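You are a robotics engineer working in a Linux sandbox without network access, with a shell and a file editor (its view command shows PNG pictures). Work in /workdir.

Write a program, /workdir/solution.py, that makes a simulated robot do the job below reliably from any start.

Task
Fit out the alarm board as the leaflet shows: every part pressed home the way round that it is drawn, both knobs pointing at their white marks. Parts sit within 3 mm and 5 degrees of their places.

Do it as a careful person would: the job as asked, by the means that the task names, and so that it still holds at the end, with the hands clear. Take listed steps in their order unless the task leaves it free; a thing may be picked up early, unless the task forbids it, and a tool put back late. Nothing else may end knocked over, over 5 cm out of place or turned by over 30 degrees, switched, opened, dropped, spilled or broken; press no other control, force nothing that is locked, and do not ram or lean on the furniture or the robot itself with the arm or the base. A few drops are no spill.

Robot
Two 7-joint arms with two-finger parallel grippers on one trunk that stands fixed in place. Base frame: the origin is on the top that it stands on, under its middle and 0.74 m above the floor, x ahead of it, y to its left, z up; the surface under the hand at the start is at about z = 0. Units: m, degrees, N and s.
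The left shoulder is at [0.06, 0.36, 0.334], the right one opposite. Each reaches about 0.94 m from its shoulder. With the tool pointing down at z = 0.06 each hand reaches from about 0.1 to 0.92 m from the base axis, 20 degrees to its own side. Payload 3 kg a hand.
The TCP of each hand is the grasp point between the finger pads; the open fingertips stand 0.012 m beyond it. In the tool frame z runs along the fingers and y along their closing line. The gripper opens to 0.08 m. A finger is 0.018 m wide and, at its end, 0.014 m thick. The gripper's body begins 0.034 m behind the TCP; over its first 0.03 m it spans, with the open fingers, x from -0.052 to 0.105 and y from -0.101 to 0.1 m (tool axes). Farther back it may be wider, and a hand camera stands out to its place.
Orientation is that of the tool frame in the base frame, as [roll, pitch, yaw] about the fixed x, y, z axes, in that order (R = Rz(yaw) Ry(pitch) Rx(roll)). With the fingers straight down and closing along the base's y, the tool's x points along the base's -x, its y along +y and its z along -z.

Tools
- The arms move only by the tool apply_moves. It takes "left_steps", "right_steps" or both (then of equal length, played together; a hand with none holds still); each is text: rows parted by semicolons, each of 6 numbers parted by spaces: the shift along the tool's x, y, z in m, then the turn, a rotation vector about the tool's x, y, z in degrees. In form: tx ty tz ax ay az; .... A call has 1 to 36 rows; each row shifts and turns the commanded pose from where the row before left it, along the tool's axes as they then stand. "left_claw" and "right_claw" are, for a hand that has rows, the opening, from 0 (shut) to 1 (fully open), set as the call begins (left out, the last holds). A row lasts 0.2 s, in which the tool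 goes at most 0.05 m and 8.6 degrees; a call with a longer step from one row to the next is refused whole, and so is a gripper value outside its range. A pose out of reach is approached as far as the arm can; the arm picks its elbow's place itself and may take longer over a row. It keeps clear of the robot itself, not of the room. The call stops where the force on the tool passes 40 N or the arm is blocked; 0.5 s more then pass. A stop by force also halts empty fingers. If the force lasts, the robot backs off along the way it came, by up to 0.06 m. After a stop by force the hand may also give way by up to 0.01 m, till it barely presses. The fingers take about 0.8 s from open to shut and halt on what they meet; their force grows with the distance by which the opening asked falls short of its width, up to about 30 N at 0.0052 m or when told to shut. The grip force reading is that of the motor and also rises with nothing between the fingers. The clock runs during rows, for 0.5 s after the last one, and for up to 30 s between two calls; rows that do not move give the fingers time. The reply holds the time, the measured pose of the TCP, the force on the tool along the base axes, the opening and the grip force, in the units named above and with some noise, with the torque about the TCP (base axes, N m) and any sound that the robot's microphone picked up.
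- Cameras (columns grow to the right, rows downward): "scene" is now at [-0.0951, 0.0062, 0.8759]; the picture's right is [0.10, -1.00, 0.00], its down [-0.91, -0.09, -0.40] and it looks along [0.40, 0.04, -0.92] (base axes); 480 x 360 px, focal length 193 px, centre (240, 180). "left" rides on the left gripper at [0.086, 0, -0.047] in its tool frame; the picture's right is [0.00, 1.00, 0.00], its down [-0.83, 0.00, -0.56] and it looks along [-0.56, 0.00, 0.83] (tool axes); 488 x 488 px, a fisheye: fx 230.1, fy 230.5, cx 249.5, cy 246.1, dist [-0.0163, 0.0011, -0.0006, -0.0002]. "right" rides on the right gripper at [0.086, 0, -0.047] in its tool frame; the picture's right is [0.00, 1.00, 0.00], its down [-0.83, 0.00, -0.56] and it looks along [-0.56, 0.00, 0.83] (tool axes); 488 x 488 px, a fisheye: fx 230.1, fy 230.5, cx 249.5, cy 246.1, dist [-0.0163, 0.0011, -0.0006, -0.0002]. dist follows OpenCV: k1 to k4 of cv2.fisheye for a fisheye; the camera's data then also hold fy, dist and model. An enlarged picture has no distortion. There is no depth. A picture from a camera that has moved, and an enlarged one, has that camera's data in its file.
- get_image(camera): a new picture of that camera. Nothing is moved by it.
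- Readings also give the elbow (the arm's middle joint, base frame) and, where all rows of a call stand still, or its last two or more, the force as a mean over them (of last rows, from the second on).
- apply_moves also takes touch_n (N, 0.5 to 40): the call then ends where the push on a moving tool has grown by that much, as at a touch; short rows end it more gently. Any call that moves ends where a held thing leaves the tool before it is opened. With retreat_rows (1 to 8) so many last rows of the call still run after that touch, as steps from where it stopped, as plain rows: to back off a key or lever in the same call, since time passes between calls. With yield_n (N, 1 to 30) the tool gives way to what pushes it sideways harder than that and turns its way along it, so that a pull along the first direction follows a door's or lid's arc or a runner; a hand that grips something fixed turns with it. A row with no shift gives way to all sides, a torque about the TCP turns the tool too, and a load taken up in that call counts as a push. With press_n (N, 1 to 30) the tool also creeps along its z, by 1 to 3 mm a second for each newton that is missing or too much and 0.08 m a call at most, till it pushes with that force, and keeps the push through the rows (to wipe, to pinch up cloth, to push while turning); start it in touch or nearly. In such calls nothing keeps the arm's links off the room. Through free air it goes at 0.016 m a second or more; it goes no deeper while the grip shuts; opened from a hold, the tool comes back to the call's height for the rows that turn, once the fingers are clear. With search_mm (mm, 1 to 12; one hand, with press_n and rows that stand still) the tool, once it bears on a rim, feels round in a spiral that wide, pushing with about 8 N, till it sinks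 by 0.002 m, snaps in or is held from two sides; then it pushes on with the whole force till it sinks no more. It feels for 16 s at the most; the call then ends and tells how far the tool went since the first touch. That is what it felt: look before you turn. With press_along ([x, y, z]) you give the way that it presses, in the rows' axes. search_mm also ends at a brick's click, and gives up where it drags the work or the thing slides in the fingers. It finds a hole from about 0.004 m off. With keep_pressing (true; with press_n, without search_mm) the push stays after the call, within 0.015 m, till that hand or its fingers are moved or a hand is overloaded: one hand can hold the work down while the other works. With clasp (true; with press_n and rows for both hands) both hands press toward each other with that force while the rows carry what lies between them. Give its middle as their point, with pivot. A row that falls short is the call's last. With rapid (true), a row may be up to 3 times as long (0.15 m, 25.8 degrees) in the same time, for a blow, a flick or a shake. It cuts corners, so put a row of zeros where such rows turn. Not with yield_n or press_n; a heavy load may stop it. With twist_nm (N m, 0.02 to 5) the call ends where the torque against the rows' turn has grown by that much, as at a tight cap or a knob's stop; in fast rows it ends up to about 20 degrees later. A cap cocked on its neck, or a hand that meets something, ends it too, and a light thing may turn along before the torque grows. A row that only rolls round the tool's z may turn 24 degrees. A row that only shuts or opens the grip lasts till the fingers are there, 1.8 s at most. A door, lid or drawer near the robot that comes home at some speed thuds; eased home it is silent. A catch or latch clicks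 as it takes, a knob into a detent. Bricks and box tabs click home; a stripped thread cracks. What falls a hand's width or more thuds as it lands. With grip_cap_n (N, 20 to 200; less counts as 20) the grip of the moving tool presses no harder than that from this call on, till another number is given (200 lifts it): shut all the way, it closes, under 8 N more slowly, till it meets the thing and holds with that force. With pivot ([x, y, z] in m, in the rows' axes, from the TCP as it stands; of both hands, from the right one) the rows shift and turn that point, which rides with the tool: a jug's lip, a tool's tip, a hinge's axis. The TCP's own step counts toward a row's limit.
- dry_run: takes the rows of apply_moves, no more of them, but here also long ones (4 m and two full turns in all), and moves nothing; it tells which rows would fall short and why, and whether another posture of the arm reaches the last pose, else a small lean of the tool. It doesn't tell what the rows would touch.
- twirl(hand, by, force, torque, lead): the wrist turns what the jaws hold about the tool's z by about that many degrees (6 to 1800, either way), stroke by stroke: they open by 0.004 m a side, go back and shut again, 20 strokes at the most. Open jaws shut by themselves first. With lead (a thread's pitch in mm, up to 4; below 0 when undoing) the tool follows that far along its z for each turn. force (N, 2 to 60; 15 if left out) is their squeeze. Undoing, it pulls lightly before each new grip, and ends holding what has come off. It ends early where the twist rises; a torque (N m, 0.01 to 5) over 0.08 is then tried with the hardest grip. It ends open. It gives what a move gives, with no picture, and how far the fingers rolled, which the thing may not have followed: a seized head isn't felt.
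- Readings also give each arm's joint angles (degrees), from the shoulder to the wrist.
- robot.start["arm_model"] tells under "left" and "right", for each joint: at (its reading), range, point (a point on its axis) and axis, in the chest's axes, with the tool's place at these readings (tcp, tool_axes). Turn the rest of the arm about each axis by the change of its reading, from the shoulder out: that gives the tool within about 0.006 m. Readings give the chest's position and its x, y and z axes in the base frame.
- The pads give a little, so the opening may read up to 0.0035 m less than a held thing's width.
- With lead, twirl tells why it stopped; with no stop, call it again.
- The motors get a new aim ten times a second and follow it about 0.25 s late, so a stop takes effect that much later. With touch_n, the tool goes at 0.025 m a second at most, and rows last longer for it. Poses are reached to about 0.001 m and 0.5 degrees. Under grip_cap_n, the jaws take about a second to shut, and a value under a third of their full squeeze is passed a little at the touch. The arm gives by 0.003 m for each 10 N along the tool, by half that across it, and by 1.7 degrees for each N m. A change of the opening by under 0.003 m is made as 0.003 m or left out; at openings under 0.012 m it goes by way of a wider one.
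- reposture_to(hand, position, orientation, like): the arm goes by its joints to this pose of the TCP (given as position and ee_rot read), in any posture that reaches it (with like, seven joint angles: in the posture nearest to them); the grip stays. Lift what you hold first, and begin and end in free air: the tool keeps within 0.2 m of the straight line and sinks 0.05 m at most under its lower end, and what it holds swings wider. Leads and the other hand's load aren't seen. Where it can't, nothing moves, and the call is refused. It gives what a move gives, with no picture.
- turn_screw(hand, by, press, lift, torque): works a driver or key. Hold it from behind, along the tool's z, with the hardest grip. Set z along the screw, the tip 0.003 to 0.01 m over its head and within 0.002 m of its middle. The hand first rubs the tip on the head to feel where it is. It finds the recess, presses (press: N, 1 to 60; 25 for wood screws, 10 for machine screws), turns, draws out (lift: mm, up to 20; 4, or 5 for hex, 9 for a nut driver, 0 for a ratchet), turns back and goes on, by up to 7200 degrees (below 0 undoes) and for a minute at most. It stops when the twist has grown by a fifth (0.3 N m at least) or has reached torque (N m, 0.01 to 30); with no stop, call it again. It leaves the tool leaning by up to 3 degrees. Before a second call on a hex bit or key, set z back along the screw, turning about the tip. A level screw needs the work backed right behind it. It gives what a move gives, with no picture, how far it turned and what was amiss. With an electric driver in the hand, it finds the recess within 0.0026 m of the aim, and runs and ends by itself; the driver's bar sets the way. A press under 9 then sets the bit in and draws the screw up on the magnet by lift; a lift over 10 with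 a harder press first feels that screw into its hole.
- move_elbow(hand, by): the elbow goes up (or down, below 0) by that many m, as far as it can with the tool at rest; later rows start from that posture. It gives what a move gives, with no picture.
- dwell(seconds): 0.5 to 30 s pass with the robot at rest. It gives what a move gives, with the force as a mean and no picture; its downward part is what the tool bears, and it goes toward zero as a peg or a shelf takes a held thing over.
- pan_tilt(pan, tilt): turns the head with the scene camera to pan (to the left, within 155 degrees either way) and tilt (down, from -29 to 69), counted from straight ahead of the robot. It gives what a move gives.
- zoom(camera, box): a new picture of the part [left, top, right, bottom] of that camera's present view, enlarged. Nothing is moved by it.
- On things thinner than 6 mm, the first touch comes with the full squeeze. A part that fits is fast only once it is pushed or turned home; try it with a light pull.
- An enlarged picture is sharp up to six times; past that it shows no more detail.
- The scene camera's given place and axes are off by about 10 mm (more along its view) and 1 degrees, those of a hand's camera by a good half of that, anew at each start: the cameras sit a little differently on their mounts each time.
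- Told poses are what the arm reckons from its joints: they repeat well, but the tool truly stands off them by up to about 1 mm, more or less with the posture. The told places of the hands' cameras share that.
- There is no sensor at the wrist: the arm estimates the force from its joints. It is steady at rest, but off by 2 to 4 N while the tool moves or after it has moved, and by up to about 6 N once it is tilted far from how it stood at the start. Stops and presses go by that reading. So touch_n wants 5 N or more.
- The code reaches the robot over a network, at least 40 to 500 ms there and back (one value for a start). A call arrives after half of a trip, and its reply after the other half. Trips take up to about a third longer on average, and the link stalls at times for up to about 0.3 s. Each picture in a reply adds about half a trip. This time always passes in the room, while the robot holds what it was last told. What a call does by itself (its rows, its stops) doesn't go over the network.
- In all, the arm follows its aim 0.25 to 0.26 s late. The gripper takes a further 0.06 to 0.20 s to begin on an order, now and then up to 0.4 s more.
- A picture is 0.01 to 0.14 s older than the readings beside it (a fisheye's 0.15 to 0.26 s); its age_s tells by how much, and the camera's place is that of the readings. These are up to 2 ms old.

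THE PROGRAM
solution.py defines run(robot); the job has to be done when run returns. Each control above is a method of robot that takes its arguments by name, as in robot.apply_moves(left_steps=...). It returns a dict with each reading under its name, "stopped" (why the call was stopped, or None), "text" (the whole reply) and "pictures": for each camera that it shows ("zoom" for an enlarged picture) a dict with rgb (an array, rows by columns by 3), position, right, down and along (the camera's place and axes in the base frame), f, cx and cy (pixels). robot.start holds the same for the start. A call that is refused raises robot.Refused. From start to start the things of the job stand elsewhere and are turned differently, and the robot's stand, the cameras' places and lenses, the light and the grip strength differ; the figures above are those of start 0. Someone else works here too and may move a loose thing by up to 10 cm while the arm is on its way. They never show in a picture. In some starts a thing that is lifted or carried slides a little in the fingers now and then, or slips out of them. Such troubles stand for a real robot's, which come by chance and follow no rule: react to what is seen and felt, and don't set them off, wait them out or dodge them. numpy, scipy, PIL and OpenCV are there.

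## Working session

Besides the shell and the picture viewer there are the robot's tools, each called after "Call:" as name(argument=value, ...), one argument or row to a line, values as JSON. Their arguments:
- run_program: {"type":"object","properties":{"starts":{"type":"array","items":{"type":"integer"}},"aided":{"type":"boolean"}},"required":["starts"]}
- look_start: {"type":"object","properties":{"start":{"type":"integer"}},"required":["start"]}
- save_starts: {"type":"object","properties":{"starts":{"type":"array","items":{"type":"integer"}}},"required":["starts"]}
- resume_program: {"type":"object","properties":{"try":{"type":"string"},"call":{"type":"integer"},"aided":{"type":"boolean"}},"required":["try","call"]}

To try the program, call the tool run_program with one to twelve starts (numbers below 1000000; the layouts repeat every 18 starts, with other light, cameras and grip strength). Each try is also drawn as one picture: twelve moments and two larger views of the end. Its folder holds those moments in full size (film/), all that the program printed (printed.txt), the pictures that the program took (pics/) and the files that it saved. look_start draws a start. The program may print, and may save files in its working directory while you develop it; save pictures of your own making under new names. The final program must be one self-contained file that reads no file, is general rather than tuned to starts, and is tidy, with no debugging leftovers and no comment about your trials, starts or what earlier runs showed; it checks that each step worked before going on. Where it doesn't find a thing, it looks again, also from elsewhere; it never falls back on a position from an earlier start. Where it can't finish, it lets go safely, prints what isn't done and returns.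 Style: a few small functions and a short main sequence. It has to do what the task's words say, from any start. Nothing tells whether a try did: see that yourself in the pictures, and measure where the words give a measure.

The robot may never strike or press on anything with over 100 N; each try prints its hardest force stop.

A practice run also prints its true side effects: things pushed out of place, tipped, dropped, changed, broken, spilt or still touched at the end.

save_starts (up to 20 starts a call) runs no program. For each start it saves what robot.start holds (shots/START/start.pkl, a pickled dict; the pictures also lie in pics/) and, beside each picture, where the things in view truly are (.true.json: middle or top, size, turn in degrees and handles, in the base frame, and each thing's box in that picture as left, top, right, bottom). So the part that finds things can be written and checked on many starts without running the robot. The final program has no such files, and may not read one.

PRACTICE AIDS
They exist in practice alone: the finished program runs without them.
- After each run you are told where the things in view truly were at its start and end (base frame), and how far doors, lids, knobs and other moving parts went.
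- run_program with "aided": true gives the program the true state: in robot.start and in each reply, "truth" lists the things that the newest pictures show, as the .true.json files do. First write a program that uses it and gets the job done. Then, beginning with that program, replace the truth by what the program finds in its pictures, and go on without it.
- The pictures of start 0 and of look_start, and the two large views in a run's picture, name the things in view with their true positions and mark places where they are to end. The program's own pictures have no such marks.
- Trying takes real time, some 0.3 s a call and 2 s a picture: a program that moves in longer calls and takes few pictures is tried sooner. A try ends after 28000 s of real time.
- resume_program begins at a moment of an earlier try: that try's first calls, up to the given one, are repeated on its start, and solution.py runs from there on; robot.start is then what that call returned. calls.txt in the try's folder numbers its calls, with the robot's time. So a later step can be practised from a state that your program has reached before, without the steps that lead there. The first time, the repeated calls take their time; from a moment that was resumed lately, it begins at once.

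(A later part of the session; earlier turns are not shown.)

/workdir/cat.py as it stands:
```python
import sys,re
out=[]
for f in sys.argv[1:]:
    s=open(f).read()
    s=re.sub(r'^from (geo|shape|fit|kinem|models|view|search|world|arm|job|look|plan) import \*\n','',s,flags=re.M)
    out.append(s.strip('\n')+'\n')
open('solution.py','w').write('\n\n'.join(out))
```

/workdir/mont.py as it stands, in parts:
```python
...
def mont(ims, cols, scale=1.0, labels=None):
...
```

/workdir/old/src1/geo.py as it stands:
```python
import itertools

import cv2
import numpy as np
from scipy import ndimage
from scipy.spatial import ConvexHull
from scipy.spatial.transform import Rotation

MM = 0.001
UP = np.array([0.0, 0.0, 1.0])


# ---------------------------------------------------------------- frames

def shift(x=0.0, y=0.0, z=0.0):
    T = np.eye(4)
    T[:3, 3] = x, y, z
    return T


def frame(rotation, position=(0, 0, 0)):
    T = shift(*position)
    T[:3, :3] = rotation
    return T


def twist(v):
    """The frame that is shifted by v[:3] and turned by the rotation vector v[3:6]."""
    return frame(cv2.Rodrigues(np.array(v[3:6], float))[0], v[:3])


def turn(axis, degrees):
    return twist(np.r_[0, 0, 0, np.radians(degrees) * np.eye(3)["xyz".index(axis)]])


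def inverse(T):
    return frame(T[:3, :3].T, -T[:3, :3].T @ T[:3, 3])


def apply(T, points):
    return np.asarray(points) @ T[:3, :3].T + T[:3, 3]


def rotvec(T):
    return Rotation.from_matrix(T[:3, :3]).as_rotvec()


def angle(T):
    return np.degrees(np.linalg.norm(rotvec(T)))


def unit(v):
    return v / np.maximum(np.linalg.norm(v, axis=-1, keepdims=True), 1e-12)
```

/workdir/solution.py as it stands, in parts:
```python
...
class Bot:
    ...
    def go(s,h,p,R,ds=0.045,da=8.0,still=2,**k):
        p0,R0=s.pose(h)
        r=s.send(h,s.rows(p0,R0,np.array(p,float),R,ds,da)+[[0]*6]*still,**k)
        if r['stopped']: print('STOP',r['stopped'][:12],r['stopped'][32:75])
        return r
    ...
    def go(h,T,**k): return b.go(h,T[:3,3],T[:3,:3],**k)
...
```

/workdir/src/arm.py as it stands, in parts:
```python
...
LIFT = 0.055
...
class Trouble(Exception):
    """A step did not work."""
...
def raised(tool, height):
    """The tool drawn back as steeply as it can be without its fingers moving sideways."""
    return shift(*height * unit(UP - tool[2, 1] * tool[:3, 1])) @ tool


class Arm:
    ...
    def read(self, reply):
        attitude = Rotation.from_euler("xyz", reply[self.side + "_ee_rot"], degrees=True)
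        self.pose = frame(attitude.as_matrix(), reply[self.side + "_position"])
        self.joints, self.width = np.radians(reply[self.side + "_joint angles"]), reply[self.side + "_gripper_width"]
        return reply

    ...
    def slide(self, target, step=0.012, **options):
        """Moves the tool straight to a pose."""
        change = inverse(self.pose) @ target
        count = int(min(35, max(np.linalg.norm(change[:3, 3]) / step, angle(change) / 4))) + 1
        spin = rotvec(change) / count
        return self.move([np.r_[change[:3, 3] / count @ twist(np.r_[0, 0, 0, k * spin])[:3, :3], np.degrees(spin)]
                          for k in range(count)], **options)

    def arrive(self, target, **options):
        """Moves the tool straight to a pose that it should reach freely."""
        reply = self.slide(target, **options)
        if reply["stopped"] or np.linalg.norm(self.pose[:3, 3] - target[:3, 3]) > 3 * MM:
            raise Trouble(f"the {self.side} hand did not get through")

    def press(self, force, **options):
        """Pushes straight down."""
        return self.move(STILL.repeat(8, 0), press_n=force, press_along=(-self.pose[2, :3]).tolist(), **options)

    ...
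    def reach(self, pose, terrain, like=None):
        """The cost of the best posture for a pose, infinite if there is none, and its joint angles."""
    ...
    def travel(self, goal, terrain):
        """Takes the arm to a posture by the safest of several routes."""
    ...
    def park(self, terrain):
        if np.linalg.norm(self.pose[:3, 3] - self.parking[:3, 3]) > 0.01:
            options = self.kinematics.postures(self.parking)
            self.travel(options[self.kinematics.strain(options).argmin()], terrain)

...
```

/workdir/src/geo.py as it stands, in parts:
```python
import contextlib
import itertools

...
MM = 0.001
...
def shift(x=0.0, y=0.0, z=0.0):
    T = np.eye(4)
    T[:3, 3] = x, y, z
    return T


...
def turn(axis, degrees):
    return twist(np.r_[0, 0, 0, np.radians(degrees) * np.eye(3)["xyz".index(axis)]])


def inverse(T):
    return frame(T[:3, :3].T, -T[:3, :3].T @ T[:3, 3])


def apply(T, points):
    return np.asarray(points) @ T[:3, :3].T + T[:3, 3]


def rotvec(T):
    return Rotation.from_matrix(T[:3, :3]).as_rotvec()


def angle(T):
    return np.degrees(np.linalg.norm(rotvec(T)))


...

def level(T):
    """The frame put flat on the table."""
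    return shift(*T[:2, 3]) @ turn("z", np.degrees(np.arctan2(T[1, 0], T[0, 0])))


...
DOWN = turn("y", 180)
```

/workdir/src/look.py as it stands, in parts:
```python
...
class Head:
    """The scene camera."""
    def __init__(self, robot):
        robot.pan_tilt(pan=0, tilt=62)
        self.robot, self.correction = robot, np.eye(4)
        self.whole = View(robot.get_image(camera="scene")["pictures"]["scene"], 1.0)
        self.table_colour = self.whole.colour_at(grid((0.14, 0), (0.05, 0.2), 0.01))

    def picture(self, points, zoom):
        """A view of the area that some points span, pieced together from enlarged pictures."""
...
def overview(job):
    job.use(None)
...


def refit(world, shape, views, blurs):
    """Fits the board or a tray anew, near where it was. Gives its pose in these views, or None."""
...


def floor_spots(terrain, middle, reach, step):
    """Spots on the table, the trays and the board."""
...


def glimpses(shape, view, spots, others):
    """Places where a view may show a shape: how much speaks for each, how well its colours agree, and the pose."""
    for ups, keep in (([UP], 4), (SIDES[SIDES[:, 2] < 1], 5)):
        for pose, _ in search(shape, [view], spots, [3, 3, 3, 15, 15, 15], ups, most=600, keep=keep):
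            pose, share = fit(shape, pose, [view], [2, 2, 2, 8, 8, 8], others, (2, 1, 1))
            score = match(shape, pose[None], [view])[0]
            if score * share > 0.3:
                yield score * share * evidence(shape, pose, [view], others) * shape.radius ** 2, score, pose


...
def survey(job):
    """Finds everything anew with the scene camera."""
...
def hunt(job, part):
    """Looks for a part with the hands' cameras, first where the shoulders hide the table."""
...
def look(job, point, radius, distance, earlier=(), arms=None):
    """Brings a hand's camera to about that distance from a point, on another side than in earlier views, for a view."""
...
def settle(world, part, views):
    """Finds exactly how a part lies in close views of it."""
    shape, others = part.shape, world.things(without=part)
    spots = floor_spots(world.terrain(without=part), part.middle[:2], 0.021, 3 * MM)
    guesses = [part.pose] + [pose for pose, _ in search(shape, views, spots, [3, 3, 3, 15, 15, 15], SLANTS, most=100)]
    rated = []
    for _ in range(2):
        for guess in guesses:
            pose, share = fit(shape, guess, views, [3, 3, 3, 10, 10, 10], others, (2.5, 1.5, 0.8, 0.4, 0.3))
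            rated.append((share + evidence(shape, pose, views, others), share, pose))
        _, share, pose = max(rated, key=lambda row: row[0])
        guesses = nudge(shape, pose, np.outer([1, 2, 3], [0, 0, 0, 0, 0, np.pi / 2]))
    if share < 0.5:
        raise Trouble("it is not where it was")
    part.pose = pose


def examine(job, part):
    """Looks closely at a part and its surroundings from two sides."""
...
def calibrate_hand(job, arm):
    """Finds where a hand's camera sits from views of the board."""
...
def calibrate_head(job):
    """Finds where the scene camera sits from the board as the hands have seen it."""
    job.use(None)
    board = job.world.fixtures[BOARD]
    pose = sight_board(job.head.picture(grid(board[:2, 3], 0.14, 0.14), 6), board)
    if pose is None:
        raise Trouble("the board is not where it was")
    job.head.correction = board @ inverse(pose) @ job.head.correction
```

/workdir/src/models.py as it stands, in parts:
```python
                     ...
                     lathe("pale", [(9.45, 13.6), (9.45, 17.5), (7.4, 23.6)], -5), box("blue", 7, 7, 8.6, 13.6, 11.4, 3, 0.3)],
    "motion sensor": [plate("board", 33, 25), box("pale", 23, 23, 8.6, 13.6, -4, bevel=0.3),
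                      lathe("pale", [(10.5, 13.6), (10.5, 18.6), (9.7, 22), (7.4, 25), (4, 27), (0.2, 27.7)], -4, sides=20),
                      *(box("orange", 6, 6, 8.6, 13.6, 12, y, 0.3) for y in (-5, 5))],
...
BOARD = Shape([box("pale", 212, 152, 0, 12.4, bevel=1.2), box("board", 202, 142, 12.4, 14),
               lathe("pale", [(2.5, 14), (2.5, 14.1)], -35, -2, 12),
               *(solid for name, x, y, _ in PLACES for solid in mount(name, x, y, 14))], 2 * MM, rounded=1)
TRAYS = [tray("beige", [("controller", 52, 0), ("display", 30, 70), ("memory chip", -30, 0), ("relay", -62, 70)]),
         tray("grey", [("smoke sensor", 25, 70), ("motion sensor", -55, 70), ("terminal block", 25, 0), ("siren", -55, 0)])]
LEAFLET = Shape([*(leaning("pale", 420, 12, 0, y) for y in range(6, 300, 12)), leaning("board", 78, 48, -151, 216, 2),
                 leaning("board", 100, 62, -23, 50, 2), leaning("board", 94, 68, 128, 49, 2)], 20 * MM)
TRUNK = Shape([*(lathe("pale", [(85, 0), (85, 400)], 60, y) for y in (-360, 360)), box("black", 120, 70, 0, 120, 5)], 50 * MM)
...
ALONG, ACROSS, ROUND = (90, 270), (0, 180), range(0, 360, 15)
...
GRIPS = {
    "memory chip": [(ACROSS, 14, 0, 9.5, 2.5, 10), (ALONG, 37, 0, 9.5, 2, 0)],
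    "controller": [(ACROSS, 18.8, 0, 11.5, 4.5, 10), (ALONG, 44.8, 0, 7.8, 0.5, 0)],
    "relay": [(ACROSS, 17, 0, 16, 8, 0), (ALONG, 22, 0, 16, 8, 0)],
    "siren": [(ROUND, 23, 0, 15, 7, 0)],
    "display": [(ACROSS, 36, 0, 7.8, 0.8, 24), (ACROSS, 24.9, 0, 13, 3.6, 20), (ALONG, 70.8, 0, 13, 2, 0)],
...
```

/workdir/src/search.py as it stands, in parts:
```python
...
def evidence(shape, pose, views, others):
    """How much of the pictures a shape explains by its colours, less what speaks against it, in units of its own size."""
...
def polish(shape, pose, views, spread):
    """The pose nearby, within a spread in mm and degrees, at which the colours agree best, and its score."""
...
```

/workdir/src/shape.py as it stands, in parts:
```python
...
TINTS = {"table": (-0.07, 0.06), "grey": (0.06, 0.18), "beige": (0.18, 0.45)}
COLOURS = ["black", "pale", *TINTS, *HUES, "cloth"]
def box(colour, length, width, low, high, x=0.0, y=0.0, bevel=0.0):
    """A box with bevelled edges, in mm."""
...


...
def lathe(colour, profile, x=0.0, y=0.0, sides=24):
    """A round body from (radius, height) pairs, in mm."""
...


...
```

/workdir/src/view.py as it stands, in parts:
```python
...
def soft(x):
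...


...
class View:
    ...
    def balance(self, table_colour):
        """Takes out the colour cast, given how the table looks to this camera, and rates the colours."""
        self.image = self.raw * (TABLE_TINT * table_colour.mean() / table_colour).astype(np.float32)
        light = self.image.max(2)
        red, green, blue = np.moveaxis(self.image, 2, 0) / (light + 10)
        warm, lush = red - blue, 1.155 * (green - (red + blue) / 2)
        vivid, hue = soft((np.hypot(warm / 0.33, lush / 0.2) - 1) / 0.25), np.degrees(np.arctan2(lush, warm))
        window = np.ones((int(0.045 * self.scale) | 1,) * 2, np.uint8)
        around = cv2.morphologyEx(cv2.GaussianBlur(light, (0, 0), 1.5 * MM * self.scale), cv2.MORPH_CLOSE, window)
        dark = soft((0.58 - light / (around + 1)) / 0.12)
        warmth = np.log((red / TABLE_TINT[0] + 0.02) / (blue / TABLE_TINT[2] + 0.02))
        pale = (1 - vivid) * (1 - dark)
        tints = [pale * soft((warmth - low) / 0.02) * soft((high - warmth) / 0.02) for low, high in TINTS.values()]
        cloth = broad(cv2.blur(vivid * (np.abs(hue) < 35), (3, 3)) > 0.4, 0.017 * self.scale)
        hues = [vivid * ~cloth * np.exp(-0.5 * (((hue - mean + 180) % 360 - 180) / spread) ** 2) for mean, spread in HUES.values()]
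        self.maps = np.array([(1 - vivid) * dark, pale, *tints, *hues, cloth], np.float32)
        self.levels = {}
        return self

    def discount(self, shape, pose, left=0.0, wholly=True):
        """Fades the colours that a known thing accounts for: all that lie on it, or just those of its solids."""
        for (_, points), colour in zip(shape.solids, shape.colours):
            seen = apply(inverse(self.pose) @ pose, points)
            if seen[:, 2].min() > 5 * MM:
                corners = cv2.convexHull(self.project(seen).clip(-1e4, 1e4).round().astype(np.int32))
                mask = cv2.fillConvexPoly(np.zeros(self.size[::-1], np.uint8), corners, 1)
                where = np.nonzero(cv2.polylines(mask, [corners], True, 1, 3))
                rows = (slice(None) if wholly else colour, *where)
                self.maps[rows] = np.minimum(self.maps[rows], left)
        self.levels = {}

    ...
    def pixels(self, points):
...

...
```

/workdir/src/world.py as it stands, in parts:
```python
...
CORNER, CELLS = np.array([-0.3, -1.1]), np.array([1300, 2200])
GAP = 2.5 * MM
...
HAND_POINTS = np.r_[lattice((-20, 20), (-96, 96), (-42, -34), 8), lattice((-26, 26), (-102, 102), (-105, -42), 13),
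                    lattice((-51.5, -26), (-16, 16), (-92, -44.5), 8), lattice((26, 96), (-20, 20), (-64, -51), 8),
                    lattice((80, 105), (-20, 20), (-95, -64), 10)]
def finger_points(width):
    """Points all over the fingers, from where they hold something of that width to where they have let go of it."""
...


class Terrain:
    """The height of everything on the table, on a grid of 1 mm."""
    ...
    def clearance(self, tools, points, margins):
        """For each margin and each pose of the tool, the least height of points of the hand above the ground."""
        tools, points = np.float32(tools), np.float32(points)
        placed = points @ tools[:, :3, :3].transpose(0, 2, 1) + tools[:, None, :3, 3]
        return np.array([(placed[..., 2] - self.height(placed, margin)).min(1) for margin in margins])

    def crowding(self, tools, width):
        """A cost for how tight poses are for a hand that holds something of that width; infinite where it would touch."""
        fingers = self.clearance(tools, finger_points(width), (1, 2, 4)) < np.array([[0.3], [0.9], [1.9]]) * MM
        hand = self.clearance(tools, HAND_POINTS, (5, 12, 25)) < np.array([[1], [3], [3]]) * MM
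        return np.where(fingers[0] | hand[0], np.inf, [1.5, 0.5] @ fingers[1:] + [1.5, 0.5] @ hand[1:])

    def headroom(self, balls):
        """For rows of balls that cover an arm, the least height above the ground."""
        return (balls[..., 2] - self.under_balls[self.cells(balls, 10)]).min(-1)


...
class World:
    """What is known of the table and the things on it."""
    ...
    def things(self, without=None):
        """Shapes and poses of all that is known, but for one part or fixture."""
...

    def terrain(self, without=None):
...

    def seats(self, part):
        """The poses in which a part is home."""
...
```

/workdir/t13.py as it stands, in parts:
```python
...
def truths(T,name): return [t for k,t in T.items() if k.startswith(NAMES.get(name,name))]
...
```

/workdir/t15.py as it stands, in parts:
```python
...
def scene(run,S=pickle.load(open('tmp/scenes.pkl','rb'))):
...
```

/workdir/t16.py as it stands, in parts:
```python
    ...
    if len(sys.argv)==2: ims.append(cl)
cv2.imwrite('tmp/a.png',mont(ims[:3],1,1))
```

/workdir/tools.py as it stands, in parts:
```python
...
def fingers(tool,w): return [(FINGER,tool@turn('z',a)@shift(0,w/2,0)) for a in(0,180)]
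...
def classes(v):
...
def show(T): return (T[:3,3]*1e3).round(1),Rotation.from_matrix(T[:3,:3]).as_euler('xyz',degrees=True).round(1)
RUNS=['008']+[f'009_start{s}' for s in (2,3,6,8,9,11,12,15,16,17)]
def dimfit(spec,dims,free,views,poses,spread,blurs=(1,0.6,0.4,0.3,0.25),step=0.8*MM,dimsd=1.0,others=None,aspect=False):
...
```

```bash
cd /workdir && cat > t17.py <<'E'
from t15 import *
ims=[]
for a in sys.argv[1:]:
    s,name=a.split(':'); name=[n for n in SHAPES if n.startswith(name)][0]; shape=SHAPES[name]
    w,m,T,col=scene('009_start'+s); others=w.things(without=TRUNK)
    for sh,pose in others: m.discount(sh,pose,*((0.3,False) if sh is BOARD or sh in TRAYS else ()))
    t=truths(T,name)[-1]; spots=floor_spots(w.terrain(),t['centre'][:2],0.012,4*MM); G=sorted(glimpses(shape,m,spots,others),key=lambda r:-r[0])
    print(a,t['centre'],t['tilt'],[(int(g[0]*1e6),int(g[1]*100),int(g[2][2,2]*10)) for g in G[:4]])
    u=m.pixels(np.array(t['centre'])).astype(int); cut=lambda im:cv2.resize(cv2.copyMakeBorder(im,60,60,60,60,0)[u[1]+10:u[1]+110,u[0]+10:u[0]+110],None,fx=2.3,fy=2.3,interpolation=cv2.INTER_CUBIC)
    ims+=[cut(m.raw[...,::-1].astype(np.uint8)),cut(classes(m))]
cv2.imwrite('tmp/a.png',mont(ims,6,1))
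E
python3 t17.py 11:dis 12:mot 15:mot 9:mot 2:ter 2:kno 3:ter 8:con 8:dis
```

```text
11:dis [0.427, 0.193, 0.013] 0 []
12:mot [0.309, -0.162, 0.019] 0 [(109, 53, 9)]
15:mot [0.257, -0.139, 0.014] 0 [(162, 65, 9), (150, 62, 9), (77, 62, 5)]
9:mot [0.425, -0.175, 0.02] 0 [(122, 66, 9)]
2:ter [0.407, -0.315, 0.013] 90 [(107, 64, 0), (100, 71, 9), (86, 59, -1), (83, 59, -3)]
2:kno [0.184, 0.143, 0.008] 0 [(149, 81, 9), (135, 82, -9), (126, 76, -9), (126, 78, -1)]
3:ter [0.327, -0.254, 0.013] 90 [(82, 62, 2), (82, 52, -2), (79, 59, 3), (73, 58, 2)]
8:con [0.383, 0.0, 0.013] 0 []
8:dis [0.421, 0.068, 0.014] 0 []
```

View /workdir/tmp/a.png

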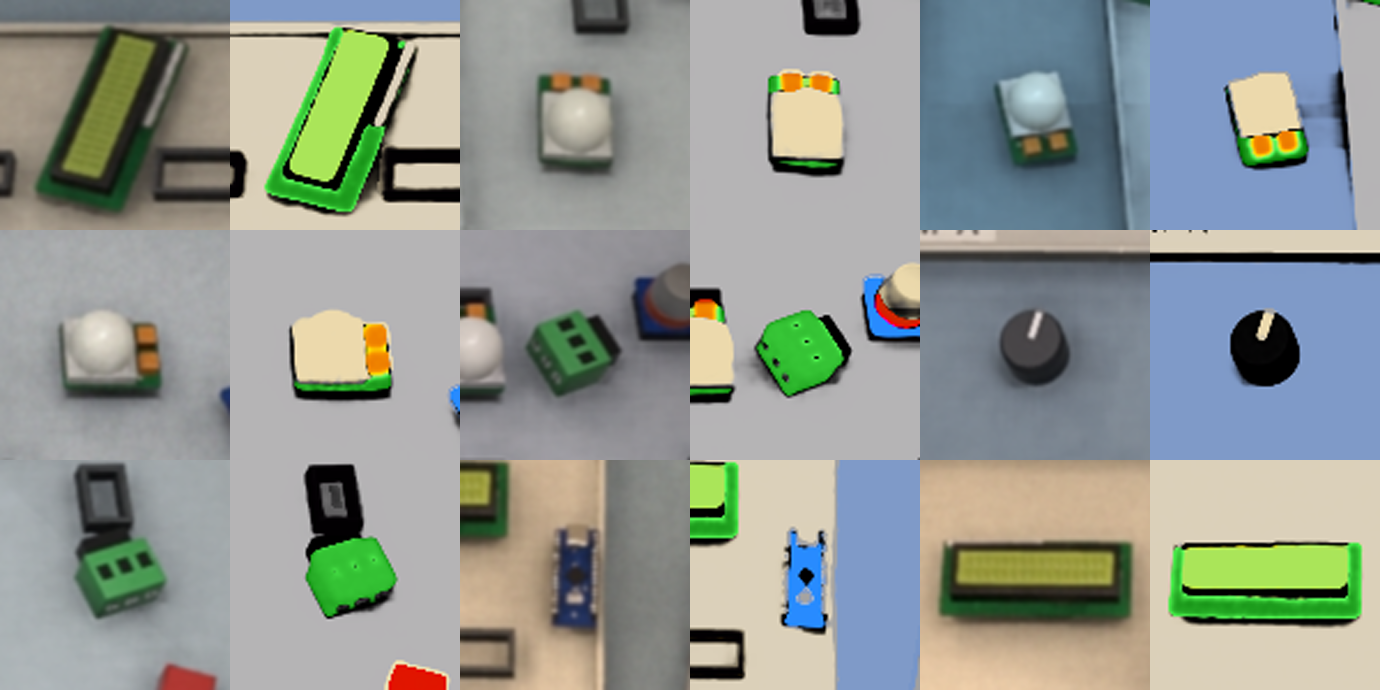

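```bash
cd /workdir && python3 - <<'E'
s=open('src/models.py').read()
s=s.replace('box("pale", 23, 23, 8.6, 13.6, -4, bevel=0.3),\n                      lathe("pale", [(10.5','box("beige", 23, 23, 8.6, 13.6, -4, bevel=0.3),\n                      lathe("beige", [(10.5')
open('src/models.py','w').write(s)
s=open('src/view.py').read()
s=s.replace("            if seen[:, 2].min() > 5 * MM:","            if seen[:, 2].min() > 5 * MM and (wholly or COLOURS[colour] not in (\"pale\", *TINTS)):")
s=s.replace("all that lie on it, or just those of its solids.","all that lie on it, or just its own strong ones.")
open('src/view.py','w').write(s)
E
python3 t16.py 2 3 6 8 9 > tmp/o1 & python3 t16.py 11 12 15 16 17; wait; cat tmp/o1;  python3 t17.py 11:dis 12:mot 15:mot 9:mot 2:ter 2:kno 3:ter 8:con 8:dis
```

```text
11 17s 
12 13s 
15 11s 
16 13s red k:none
17 14s red k:none yello:none green:none
2 15s ter 12/0.72 knob:none
3 13s termi:none gre 93/0.70
6 12s 
8 14s contr:none yello:none green:none
9 14s 
11:dis [0.427, 0.193, 0.013] 0 [(209, 48, 9)]
12:mot [0.309, -0.162, 0.019] 0 [(125, 65, 9), (73, 58, 5), (68, 53, 7), (64, 53, 0)]
15:mot [0.257, -0.139, 0.014] 0 [(144, 69, 9), (105, 63, 6), (69, 57, 1), (69, 57, 0)]
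9:mot [0.425, -0.175, 0.02] 0 [(135, 72, 9), (90, 63, 8)]
2:ter [0.407, -0.315, 0.013] 90 [(123, 63, 0), (110, 71, 9), (98, 58, -1), (92, 54, -2)]
2:kno [0.184, 0.143, 0.008] 0 [(149, 81, 9), (135, 82, -9), (126, 76, -9), (126, 78, -1)]
3:ter [0.327, -0.254, 0.013] 90 [(93, 62, 2), (89, 60, 3), (88, 50, -2), (84, 58, 2)]
8:con [0.383, 0.0, 0.013] 0 []
8:dis [0.421, 0.068, 0.014] 0 [(153, 53, 9)]
```

```bash
cd /workdir && python3 - <<'E'
s=open('src/view.py').read()
s=s.replace("        dark = soft((0.58 - light / (around + 1)) / 0.12)\n","        dark, darkest = (soft((limit - light / (around + 1)) / (0.2 * limit)) for limit in (0.58, 0.3))\n")
s=s.replace("np.array([(1 - vivid) * dark, pale,","np.array([np.maximum((1 - vivid) * dark, darkest), pale,")
open('src/view.py','w').write(s)
E
python3 t16.py 2 3 6 8 9 > tmp/o1 & python3 t16.py 11 12 15 16 17; wait; cat tmp/o1;  python3 t17.py 11:dis 12:mot 15:mot 9:smo 2:ter 2:con 3:ter 8:con 8:dis
```

```text
11 17s 
12 11s 
15 11s 
16 13s red k:none
17 13s red k:none yello:none green:none
2 16s knob:none
3 12s 
6 12s 
8 13s contr:none yello:none green:none
9 11s 
11:dis [0.427, 0.193, 0.013] 0 [(317, 55, 9), (226, 47, 9)]
12:mot [0.309, -0.162, 0.019] 0 [(126, 65, 9), (73, 57, 5), (67, 53, 7), (65, 53, 0)]
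15:mot [0.257, -0.139, 0.014] 0 [(146, 69, 9), (110, 62, 5), (106, 64, 6), (68, 57, 1)]
9:smo [0.401, -0.227, 0.017] 0 [(90, 67, 9), (88, 66, 9)]
2:ter [0.407, -0.315, 0.013] 90 [(134, 66, 0), (119, 71, 9), (114, 62, -1), (106, 58, -2)]
2:con [0.469, 0.269, 0.013] 0 [(177, 67, 9), (84, 55, -1), (76, 49, -2)]
3:ter [0.327, -0.254, 0.013] 90 [(125, 63, 0), (92, 62, 1), (89, 58, -3), (88, 59, 3)]
8:con [0.383, 0.0, 0.013] 0 []
8:dis [0.421, 0.068, 0.014] 0 [(281, 60, 9), (178, 54, 9)]
```

View /workdir/tmp/a.png

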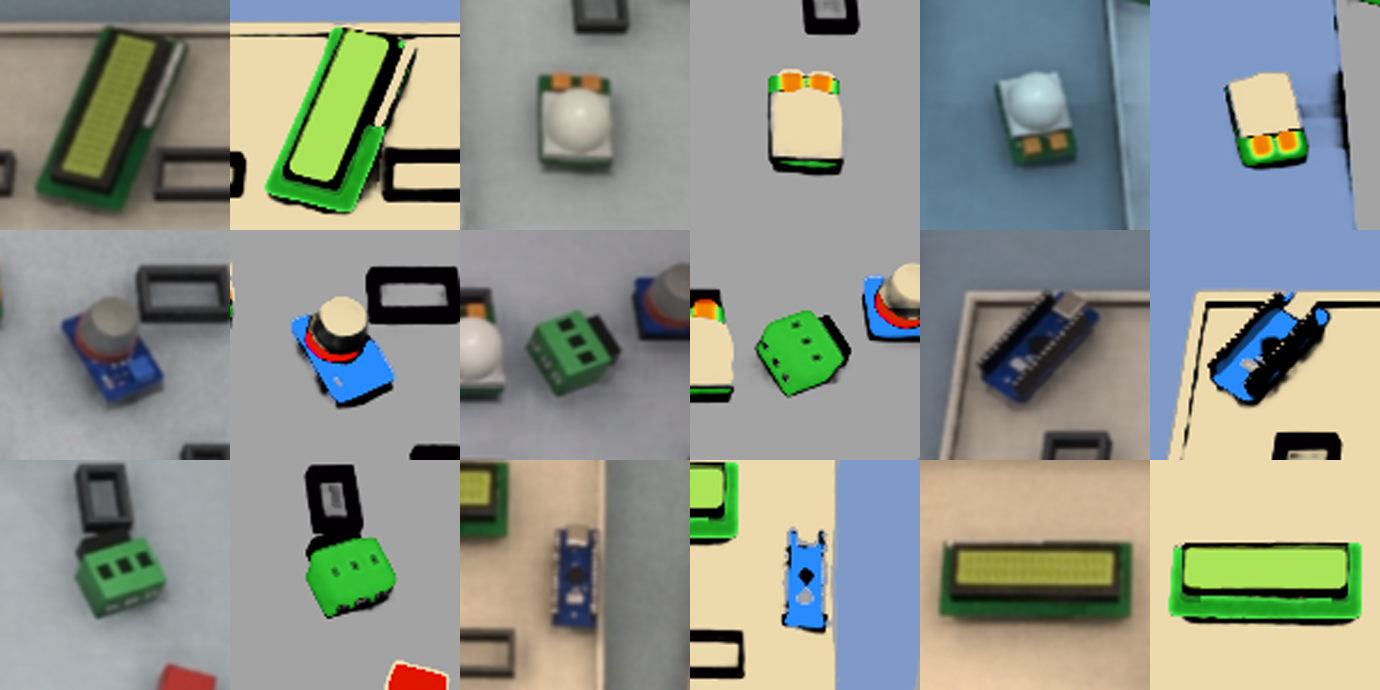

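```bash
cd /workdir && sed -i 's/if score \* share > 0.3:/if score * share > 0.22:/' src/look.py && sed -i 's/^import itertools/import functools\nimport itertools/' src/geo.py && python3 - <<'E'
s=open('src/geo.py').read()
s=s.replace('''def level(T):''','''def chain(*choices):
    """Every product of one (frame, cost) pair from each list: the frames, and the sums of their costs."""
    frames, costs = np.eye(4)[None], np.zeros(1)
    for pairs in choices:
        more, extra = map(np.array, zip(*pairs))
        frames, costs = (frames[:, None] @ more).reshape(-1, 4, 4), (costs[:, None] + extra).ravel()
    return frames, costs


def slant(tools):
    """How far tools lean from pointing straight down, in degrees."""
    return np.degrees(np.arccos(np.clip(-tools[..., 2, 2], -1, 1)))


def level(T):''')
open('src/geo.py','w').write(s)
s=open('src/world.py').read()
a=s.index("    def crowding("); b=s.index("    def headroom(")
s=s[:a]+'''    def crowding(self, tools, width, costs):
        """Adds to the costs of poses for how tight they are with that width in the hand; infinite where it would touch."""
        costs = costs + np.where(slant(tools) < 60, 0, np.inf)
        for points, margins, heights in ((finger_points(width), (1, 2, 4), (0.3, 0.9, 1.9)), (HAND_POINTS, (5, 12, 25), (1, 3, 3))):
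            free = np.flatnonzero(costs < np.inf)
            for rows in np.array_split(free, len(free) // 1000 + 1):
                tight = self.clearance(tools[rows], points, margins) < np.array(heights)[:, None] * MM
                costs[rows] += np.where(tight[0], np.inf, [1.5, 0.5] @ tight[1:])
        return costs

'''+s[b:]
s=s.replace("(placed[..., 2] - self.height(placed, margin)).min(1)","(placed[..., 2] - self.height(placed, margin)).min(-1)")
open('src/world.py','w').write(s)
E
cat > src/plan.py <<'E'
from look import *
# ---------------------------------------------------------------- choosing how to hold and where to put

# The turns about the closing line by which a part may differ from upright when it is set down, and their costs.
LEANS = {0: 8, 4: 8.5, -4: 8.5, 8: 9.5, -8: 9.5, 90: 16, -90: 16}
FLAT = Terrain(np.zeros(CELLS, np.float32), [])


def grips(part, yaws, width, x, z, half, leeway):
    """Poses of the tool in a part's frame for one of its GRIPS, as the part now lies, and their costs."""
    frames, costs = chain([(shift(x * MM, 0, z * MM) @ turn("z", yaw), 0) for yaw in yaws],
                          [(shift(along * MM), 0.06 * abs(along)) for along in np.unique(np.linspace(-leeway, leeway, 5))],
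                          [(turn("y", tilt) @ DOWN, 0) for tilt in range(-180, 180, 10 if yaws is ROUND else 4)],
                          [(shift(0, 0, (beyond - 12) * MM), (6 / (beyond + half)) ** 2) for beyond in (1.5, 2, 2.7, 4, 6, 9)])
    tools = part.pose @ frames
    usable = (slant(tools) < 56) & (np.abs(tools[:, 2, 1]) < 0.72)
    frames, costs = frames[usable], costs[usable] + slant(tools[usable]) / 60 + 3 * tools[usable, 2, 1] ** 2
    across, sideways, deep = np.moveaxis((part.shape.edges[::2, 0] - frames[:, None, :3, 3]) @ frames[:, :3, :3], 2, 0) / MM
    blocked = (deep < -30) | ((np.abs(across) < 10) & (deep < 13) & (np.abs(sideways) > width / 2 + 0.3))
    return frames, np.where(blocked.any(1), np.inf, costs)


def seatings(world, part, frames, width, terrain, costs):
    """For each of a part's seats and each way of holding it: the tool's pose and its cost."""
    tools = world.seats(part)[:, None] @ frames
    return tools, np.array([terrain.crowding(row, width, costs + np.where(slant(row) < 26, (slant(row) / 14) ** 2, np.inf))
                            for row in tools])


def rests(shape, frames, width, costs):
    """For each of the LEANS and each way of holding a shape: the tool's pose to set it down on the origin, and its cost."""
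    poses = np.tile(np.eye(4), (len(LEANS), len(frames), 1, 1))
    for row, lean in zip(poses, LEANS):
        row[:, :3, :3] = Rotation.from_rotvec(np.radians(lean) * frames[:, :3, 1]).as_matrix()
        row[:, :2, 3], row[:, 2, 3] = -row[:, :2, :3] @ shape.centre, -(row[:, 2, :3] @ shape.corners.T).min(1)
    tools = poses @ frames
    return tools, np.array([FLAT.crowding(row, width, costs + cost + slant(row) / 60) for row, cost in zip(tools, LEANS.values())])


def choose_grasp(job, part):
    """The arm, its posture above the part, the tool's pose in the part's frame and the width that suit best.

    Best is a hold in which the part goes straight home; next best one in which it can be stood upright.
    """
    terrain, options = job.world.terrain(without=part), []
    for row in GRIPS[part.name]:
        (frames, costs), width = grips(part, *row), row[1] * MM
        costs = terrain.crowding(part.pose @ frames, width, costs)
        frames, costs = frames[costs < np.inf], costs[costs < np.inf]
        if len(frames):
            homes, homing = seatings(job.world, part, frames, width, terrain, costs)
            resting_costs = rests(part.shape, frames, width, costs)[1].min(0)
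            least = np.minimum(homing.min(0), resting_costs)

            def onward(arm, k):
                found = job.choices([arm], homes[:, k], homing[:, k], terrain, Arm.reach_down)
                return min([resting_costs[k] + 0.5] + [choice[0] for choice in found]) - least[k]
            options += [(cost, arm, joints, frames[k], width) for cost, arm, k, joints
                        in job.choices(job.arms, part.pose @ frames, least, terrain, Arm.reach_down, onward)[:1] if cost < np.inf]
    if not options:
        raise Trouble("no hand can take it")
    return min(options, key=lambda option: option[0])[1:]


def choose_seat(job, arm):
    """The posture above the seat that suits the held part best and the number of that seat, or None."""
    terrain = job.world.terrain()
    tools, costs = seatings(job.world, arm.part, raised_hold(arm), arm.width, terrain, np.zeros(1))
    for _, _, number, joints in job.choices([arm], tools[:, 0], costs[:, 0], terrain, Arm.reach_down):
        return joints, number


def raised_hold(arm):
    return shift(0, 0, 0.8 * MM) @ inverse(arm.held)[None]


def choose_rest(job, arm):
    """A posture and the tool's pose below it to set the held part down on a free spot."""
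    terrain, shape = job.world.terrain(), arm.part.shape
    spots = floor_spots(terrain, (0.33, 0), (0.2, 0.5), 0.02)
    tight, roomy = (terrain.height(spots, margin) - terrain.height(spots, -margin) < MM
                    for margin in (int(shape.radius / MM) + extra for extra in (3, 18)))
    places = np.where(tight, 1.5 * ~roomy, np.inf) + 2 * np.linalg.norm(spots - arm.pose[:3, 3], axis=1)
    places += 5 * np.linalg.norm(spots - [0.33, job.world.fixtures[BOARD][1, 3], 0], axis=1)
    holds, costs = (row[:, 0] for row in rests(shape, inverse(arm.held)[None], arm.width, np.zeros(1)))
    tools, costs = chain([(shift(*spots[k]), places[k]) for k in np.argsort(places)[:60]],
                         [(turn("z", yaw), 0) for yaw in range(0, 360, 24)], [(holds[k], costs[k]) for k in np.argsort(costs)[:3]])
    costs = terrain.crowding(tools, arm.width, costs + 3 * (tools @ arm.held)[:, 0, 2] ** 2)
    for _, _, k, joints in job.choices([arm], tools, costs, terrain, Arm.reach_down):
        return joints, tools[k]
    raise Trouble("there is no free spot for it")
E
cat > src/job.py <<'E'
from plan import *
# ---------------------------------------------------------------- the job

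class Job:
    """The robot, what it knows of the table, and which arm is at work."""

    def __init__(self, robot):
        self.robot, self.world = robot, World()
        self.arms, self.active = [Arm(robot, side) for side in ("left", "right")], None
        self.failures, self.unsure = [], False
        for arm in self.arms:
            arm.slide(shift(-0.03, 0, 0.37 - arm.pose[2, 3]) @ arm.pose, 0.04)
            arm.park(FLAT)
        self.head = Head(robot)

    def use(self, arm):
        """Parks the arm at work unless it is this one."""
        if self.active not in (None, arm):
            self.active.park(self.world.terrain())
        self.active = arm

    def choices(self, arms, tools, costs, terrain, reach, onward=lambda arm, index: 0):
        """The cheapest of the poses that an arm reaches, as (cost, arm, index, posture). Poses that have failed cost more."""
        found, best = [], np.inf
        for index in np.argsort(costs):
            if costs[index] >= best:
                break
            for arm in arms:
                strain, joints = reach(arm, tools[index], terrain)
                if strain < np.inf:
                    failed = sum(other is arm and np.abs((tool - tools[index]) * [1, 1, 1, 20]).max() < 0.3 for other, tool in self.failures)
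                    cost = costs[index] + strain + 0.3 * (arm is not self.active) + 3 * failed + onward(arm, index)
                    found.append((cost, arm, index, joints))
                    best = min(best, cost)
        return sorted(found, key=lambda choice: choice[0])

    @contextlib.contextmanager
    def aiming(self, arm, tool):
        """Remembers a pose of the tool if the steps toward it fail."""
        self.failures.append((arm, tool))
        yield
        self.failures.pop()


def check_hold(job, arm):
    """Looks at how the part sits between the fingers."""
    shape, pose = arm.part.shape, arm.pose @ arm.held
    view = arm.picture(apply(pose, shape.centre), shape.radius + 0.012)
    if arm.width < 0.01:
        arm.part = None
        raise Trouble("it slipped out")
    others = job.world.things(without=TRUNK)
    guesses = [(pose, [0.6, 0.6, 0.6, 1, 2, 1.5], 0.06)]
    guesses += [(guess, [3, 1, 3, 2, 10, 3], 0) for guess in (pose, polish(shape, pose, [view], [4, 4, 4, 10, 10, 10])[0])]
    if arm.part.name == "siren":
        guesses += [(pose @ turn("z", yaw), [0.6, 0.6, 0.6, 3, 3, 10], 0.05) for yaw in range(-45, 45, 15)]
    fits = [(*fit(shape, guess, [view], spread, others, (2, 1, 0.5, 0.3, 0.2), arm.pose), bonus) for guess, spread, bonus in guesses]
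    pose, share, _ = max(fits, key=lambda row: row[1] + row[2] + evidence(shape, row[0], [view], others))
    if share < 0.4:
        raise Trouble("it does not show in the hand")
    arm.held = inverse(arm.pose) @ pose


def take_hold(job, part):
    """Closes a hand on a part, after a last look at it. Gives that arm."""
    arm, joints, grip, width = choose_grasp(job, part)
    job.use(arm)
    with job.aiming(arm, part.pose @ grip):
        arm.travel(joints, job.world.terrain())
        arm.grip(width + 2 * GAP)
        view = arm.picture(part.middle, part.shape.radius + 0.015)
        pose, share = fit(part.shape, part.pose, [view], [0.7, 0.7, 0.4, 1, 1, 1.5], job.world.things(without=part), (2, 1, 0.5, 0.3))
        if share < 0.45:
            raise Trouble("it is not where it was")
        arm.arrive(raised(pose @ grip, 0.03))
        arm.arrive(pose @ grip, step=0.004, touch_n=9)
        arm.grip(0)
        if abs(arm.width + 0.7 * MM - width) > 1.6 * MM:
            arm.grip(width + 2 * GAP)
            raise Trouble("the fingers missed it")
    arm.part, arm.held, part.pose = part, inverse(grip), None
    return arm


def let_go(arm):
    """Opens the fingers and draws the hand back."""
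    part = arm.part
    part.pose, arm.part = arm.pose @ arm.held, None
    arm.grip(arm.width + 2 * GAP + MM)
    arm.arrive(raised(arm.pose, LIFT))


def set_down(job, arm):
    joints, tool = choose_rest(job, arm)
    with job.aiming(arm, tool):
        arm.travel(joints, job.world.terrain())
        rest = tool @ arm.held
        check_hold(job, arm)
        tool = shift(0, 0, np.subtract(*(apply(T, arm.part.shape.corners)[:, 2].min() for T in (rest, tool @ arm.held)))) @ tool
        arm.arrive(shift(0, 0, 0.004) @ tool)
    arm.slide(shift(0, 0, -MM) @ tool, step=0.0008, touch_n=5)
    let_go(arm)


def insert(job, arm, joints, number):
    """Presses the held part into its seat and lets go. Tells whether it snapped in."""
    world, part = job.world, arm.part
    seat = inverse(world.fixtures[BOARD]) @ world.seats(part)[number]
    with job.aiming(arm, world.fixtures[BOARD] @ seat @ inverse(arm.held)):
        arm.travel(joints, world.terrain())
        for radius, height in ((0.075, 0.013), (0.06, 0.011)):
            check_hold(job, arm)
            view = arm.picture(apply(world.fixtures[BOARD], seat[:3, 3]), radius)
            view.fingers.append((part.shape, arm.pose @ arm.held))
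            board = refit(world, BOARD, [view], (3, 1.5, 0.7, 0.4, 0.3))
            if board is None:
                raise Trouble("the board is not where it was")
            home = shift(0, 0, board[2, 3]) @ level(board) @ seat @ inverse(arm.held)
            home[:3, 3] += apply(board, seat[:3, 3]) - (home @ arm.held)[:3, 3]
            arm.arrive(shift(0, 0, height) @ home)
        replies = [arm.slide(shift(0, 0, -MM) @ home, step=0.0012, touch_n=6)]
        for options in ({}, {"search_mm": 3}):
            if not snapped(replies):
                replies.append(arm.press(25, **options))
        if not snapped(replies) and arm.pose[2, 3] - home[2, 3] > 4 * MM:
            raise Trouble("it does not go in")
    let_go(arm)
    return snapped(replies)


def snapped(replies):
    return any("snap" in str(reply.get("heard")) for reply in replies)


def misfit(world, part):
    """How a part lies against the nearest of its seats: aside and too high (m), tipped and turned (degrees)."""
    offset = min((inverse(seat) @ part.pose for seat in world.seats(part)), key=angle)
    turned = np.degrees(rotvec(offset))
    return np.linalg.norm(offset[:2, 3]), offset[2, 3], np.linalg.norm(turned[:2]), turned[2]


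def is_home(world, part, views):
    """Whether views show a part in its seat."""
    board = refit(world, BOARD, views, (2, 1, 0.5, 0.3))
    if board is None:
        raise Trouble("the board is not where it was")
    guess = min(board @ inverse(level(board)) @ world.seats(part), key=lambda seat: angle(inverse(seat) @ part.pose))
    pose, share = fit(part.shape, guess, views, [0.3, 0.3, 3, 3, 3, 5], world.things(without=part), (3, 2, 1, 0.5, 0.3))
    part.pose = level(board) @ inverse(board) @ pose
    aside, high, tipped, turned = misfit(world, part)
    return share > 0.5 and aside < 1.5 * MM and high < 1.2 * MM and tipped < 3 and abs(turned) < 3


def advance(job, part):
    """Takes a part up and presses it home, or else sets it down so that it is easier to take."""
    if part.pose is None:
        hunt(job, part)
    examine(job, part)
    arm = take_hold(job, part)
    arm.arrive(shift(0, 0, LIFT) @ arm.pose)
    check_hold(job, arm)
    way = choose_seat(job, arm)
    if way is None:
        set_down(job, arm)
    else:
        heard = insert(job, arm, *way)
        part.seated = is_home(job.world, part, [arm.picture(part.middle, 0.06)]) and heard
    return part.seated


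def back_off(job):
    """Gets the hand at work clear and empty, with what it held set down."""
    arm = job.active
    if arm:
        if arm.pose[2, 3] < 0.075:
            arm.slide(raised(arm.pose, 0.08 - arm.pose[2, 3]))
        if arm.part and arm.width > 0.01:
            set_down(job, arm)
        arm.part = None


def persist(job, tries, step, *args):
    """Repeats a step till it tells that it is done; after any trouble, all is looked for anew."""
    for _ in range(tries):
        try:
            if job.unsure:
                back_off(job)
                (survey if job.head.calibrated else overview)(job)
                job.unsure = False
            if step(job, *args):
                return True
        except (Trouble, job.robot.Refused) as trouble:
            print("Trying again:", trouble)
            job.unsure = True
    return False


def get_ready(job):
    overview(job)
    for arm in job.arms:
        calibrate_hand(job, arm)
    calibrate_head(job)
    survey(job)
    return True


def run(robot):
    job = Job(robot)
    if persist(job, 4, get_ready):
        for part in job.world.parts:
            persist(job, 8, advance, part)
    with contextlib.suppress(Trouble, robot.Refused):
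        back_off(job)
        job.use(None)
    missing = [part.name for part in job.world.parts if not part.seated]
    print("Not done: " + ", ".join(missing) if missing else "All parts are home.")
E
python3 - <<'E'
s=open('/workdir/src/look.py').read()
s=s.replace("self.robot, self.correction = robot, np.eye(4)","self.robot, self.correction, self.calibrated = robot, np.eye(4), False")
s=s.replace("    job.head.correction = board @ inverse(pose) @ job.head.correction","    job.head.correction, job.head.calibrated = board @ inverse(pose) @ job.head.correction, True")
open('/workdir/src/look.py','w').write(s)
E
cat > debug.py <<'E'
# ---- development only
import pickle, time, traceback
np.set_printoptions(precision=1, suppress=True, linewidth=200)
LOG = []; TRUTH = {}; STATE = {'robot': None, 'n': 0, 'job': None}; LINES = []
def say(*a):
    r = STATE.get('last') or {}
    LINES.append('[%d %.0f] ' % (STATE['n'], r.get('clock', 0)) + ' '.join(str(x) for x in a)); open('trace.txt', 'w').write('\n'.join(LINES) + '\n')
_print = print
def print(*a):
    say('PRINT', *a); _print('[%d]' % STATE['n'], *a)
def fmt(T): return '%s%s' % (T[:3, 3] * 1e3, np.degrees(rotvec(T)))
class Spy:
    def __init__(s, robot): s.r = robot; s.start = robot.start; s.Refused = robot.Refused
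    def __getattr__(s, name):
        def call(**k):
            STATE['n'] += 1
            try: r = getattr(s.r, name)(**k)
            except s.Refused as e: say('  REFUSED', name, str(e)[:200], k.get('position')); raise
            STATE['last'] = r
            if r.get('stopped') or r.get('heard') or 'press_n' in k or 'touch_n' in k or 'short' in r['text'][:300]:
                h = 'left' if 'left_steps' in k or k.get('hand') == 'left' else 'right'
                say('  ', name, {a: b for a, b in k.items() if a in ('press_n', 'touch_n', 'search_mm')}, 'z %.1f' % (r[h + '_position'][2] * 1e3), 'F', r[h + '_contact_force'], r.get('heard') or '', r['text'][:r['text'].find('clock')].strip()[:160].replace('\n', ' '))
            t = r.get('truth'); t = t.get('things', []) if isinstance(t, dict) else t or []
            for x in t: TRUTH[x['name']] = x
            if name == 'zoom': STATE['pic'] = dict(r['pictures']['zoom'], truth=t, call=STATE['n'])
            return r
        return call
def snapshot(job):
    return dict(fixtures=[job.world.fixtures.get(s) for s in (LEAFLET, BOARD, *TRAYS)], parts=[(p.pose, p.seated) for p in job.world.parts],
                arms=[(a.correction, a.table_colour, a.joints, a.pose, a.width, a.part and job.world.parts.index(a.part), a.held) for a in job.arms],
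                active=job.active and job.arms.index(job.active))
def wrap(name, after=None):
    f = globals()[name]
    def g(*a, **k):
        t = time.process_time(); n0 = len(LOG)
        if STATE['job'] and name in ('settle', 'check_hold', 'choose_grasp', 'choose_seat', 'choose_rest', 'is_home', 'find_parts'):
            LOG.append(dict(kind=name, call=STATE['n'], part=next((STATE['job'].world.parts.index(x) for x in a if isinstance(x, Part)), None), state=snapshot(STATE['job'])))
        try: r = f(*a, **k)
        except Trouble as e: say(name, 'TROUBLE', e); raise
        if after: say(name, after(r, *a), '%.0fs' % (time.process_time() - t))
        return r
    globals()[name] = g
_pic = Arm.picture
def _picture(s, point, radius):
    v = _pic(s, point, radius); p = STATE['pic']
    LOG.append(dict(kind='picture', side=s.side, png=cv2.imencode('.png', p['rgb'])[1], pic={k: x for k, x in p.items() if k != 'rgb'}, depth=v.f / v.scale, tool=v.tool, width=s.width, correction=s.correction, colour=s.table_colour, point=point, radius=radius, call=STATE['n']))
    return v
Arm.picture = _picture
_hp = Head.picture
def _head(s, points, zoom):
    v = _hp(s, points, zoom)
    LOG.append(dict(kind='scene', jpg=cv2.imencode('.jpg', v.raw.astype(np.uint8)[..., ::-1], [cv2.IMWRITE_JPEG_QUALITY, 97, cv2.IMWRITE_JPEG_SAMPLING_FACTOR, cv2.IMWRITE_JPEG_SAMPLING_FACTOR_444])[1], f=v.f, middle=v.middle, pose=v.pose, colour=s.table_colour, zoom=zoom, call=STATE['n']))
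    return v
Head.picture = _head
_fit = fit; SHARES = []
def fit(*a, **k):
    r = _fit(*a, **k); SHARES.append(int(r[1] * 100)); return r
def shares(n=12):
    out = SHARES[-n:]; SHARES.clear(); return out
_arrive = Arm.arrive
def _arr(s, target, **k):
    try: _arrive(s, target, **k)
    finally:
        e = inverse(target) @ s.pose
        if np.linalg.norm(e[:3, 3]) > 0.0005 or angle(e) > 0.5: say('   arrive off', fmt(e), np.degrees(s.joints).round())
Arm.arrive = _arr
wrap('sight_board', lambda r, v, g: (shares(), r is not None and fmt(inverse(g) @ r)))
wrap('calibrate_hand', lambda r, job, arm: (arm.side, fmt(arm.correction), fmt(job.world.fixtures[BOARD])))
wrap('overview', lambda r, job: (shares(), [fmt(job.world.fixtures[s]) for s in (LEAFLET, BOARD, *TRAYS)], 'walls', np.argmax(job.world.ground[:, 1100] > 1) - 300, np.argmin(job.world.ground[500] > 1) - 1100))
wrap('find_parts', lambda r, w, v, parts: (shares(0)[:0], ' '.join('%s%s' % (p.name[:3], 'None' if p.pose is None else (p.middle * 1e3).round().astype(int)) for p in parts)))
wrap('refit', lambda r, w, s, v, b: ('board' if s is BOARD else 'tray', shares(), r is not None and fmt(r)))
wrap('settle', lambda r, w, p, v: (p.name, shares(), p.middle * 1e3, 'up', p.pose[2, :3].round(2).tolist(), 'yaw %.1f' % np.degrees(np.arctan2(p.pose[1, 0], p.pose[0, 0]))))
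wrap('choose_grasp', lambda r, job, p: (r[0].side, 'q', np.degrees(r[1]).round(), 'tip', (r[2] @ [0, 0, .012, 1])[:3] * 1e3, 'in-part %.0f' % slant(r[2]), 'world %.0f' % slant(p.pose @ r[2]), 'w %.1f' % (r[3] * 1e3)))
wrap('take_hold', lambda r, job, p: (shares(), 'width %.1f' % (r.width * 1e3)))
wrap('check_hold', lambda r, job, arm: (shares(), fmt(arm.held @ inverse(LOG[-2]['state']['arms'][job.arms.index(arm)][6])), 'w %.1f' % (arm.width * 1e3)))
wrap('choose_seat', lambda r, job, arm: r and (np.degrees(r[0]).round(), r[1]))
wrap('choose_rest', lambda r, job, arm: (np.degrees(r[0]).round(), r[1][:3, 3] * 1e3, 'slant %.0f' % slant(r[1]), 'up %.0f' % slant(r[1] @ arm.held @ DOWN)))
wrap('insert', lambda r, job, arm, *a: r)
wrap('is_home', lambda r, w, p, v: (p.name, r, shares(), np.array(misfit(w, p)) * [1e3, 1e3, 1, 1]))
_advance = advance
def advance(job, part):
    say('=====', part.name); return _advance(job, part)
_init = Job.__init__
def _job(s, robot): STATE['job'] = s; _init(s, robot)
Job.__init__ = _job
_run = run
def run(robot):
    t = time.time()
    try: _run(Spy(robot))
    except Exception: say(traceback.format_exc()); _print(traceback.format_exc()[-900:])
    finally:
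        job = STATE['job']
        pickle.dump(dict(log=LOG, truth=TRUTH, start={k: v for k, v in robot.start.items() if k != 'truth'}, ground=cv2.imencode('.png', (job.world.ground * 1000).astype(np.uint16))[1]), open('log.pkl', 'wb'))
        _print('calls', STATE['n'], 'clock', STATE['last'].get('clock'), 'real %.0f' % (time.time() - t), 'cpu %.0f' % time.process_time())
E
cat > build.sh <<'E'
#!/bin/bash
# ./build.sh [debug.py]
cd /workdir && python3 cat.py src/{geo,shape,models,view,fit,search,kinem,world,arm,look,plan,job}.py "$@" && python3 -c "import solution" && wc -l solution.py
E
chmod +x build.sh && ./build.sh debug.py && python3 -m pyflakes solution.py 2>&1 | head
```

```text
1535 solution.py
python3.13: No module named pyflakes
```

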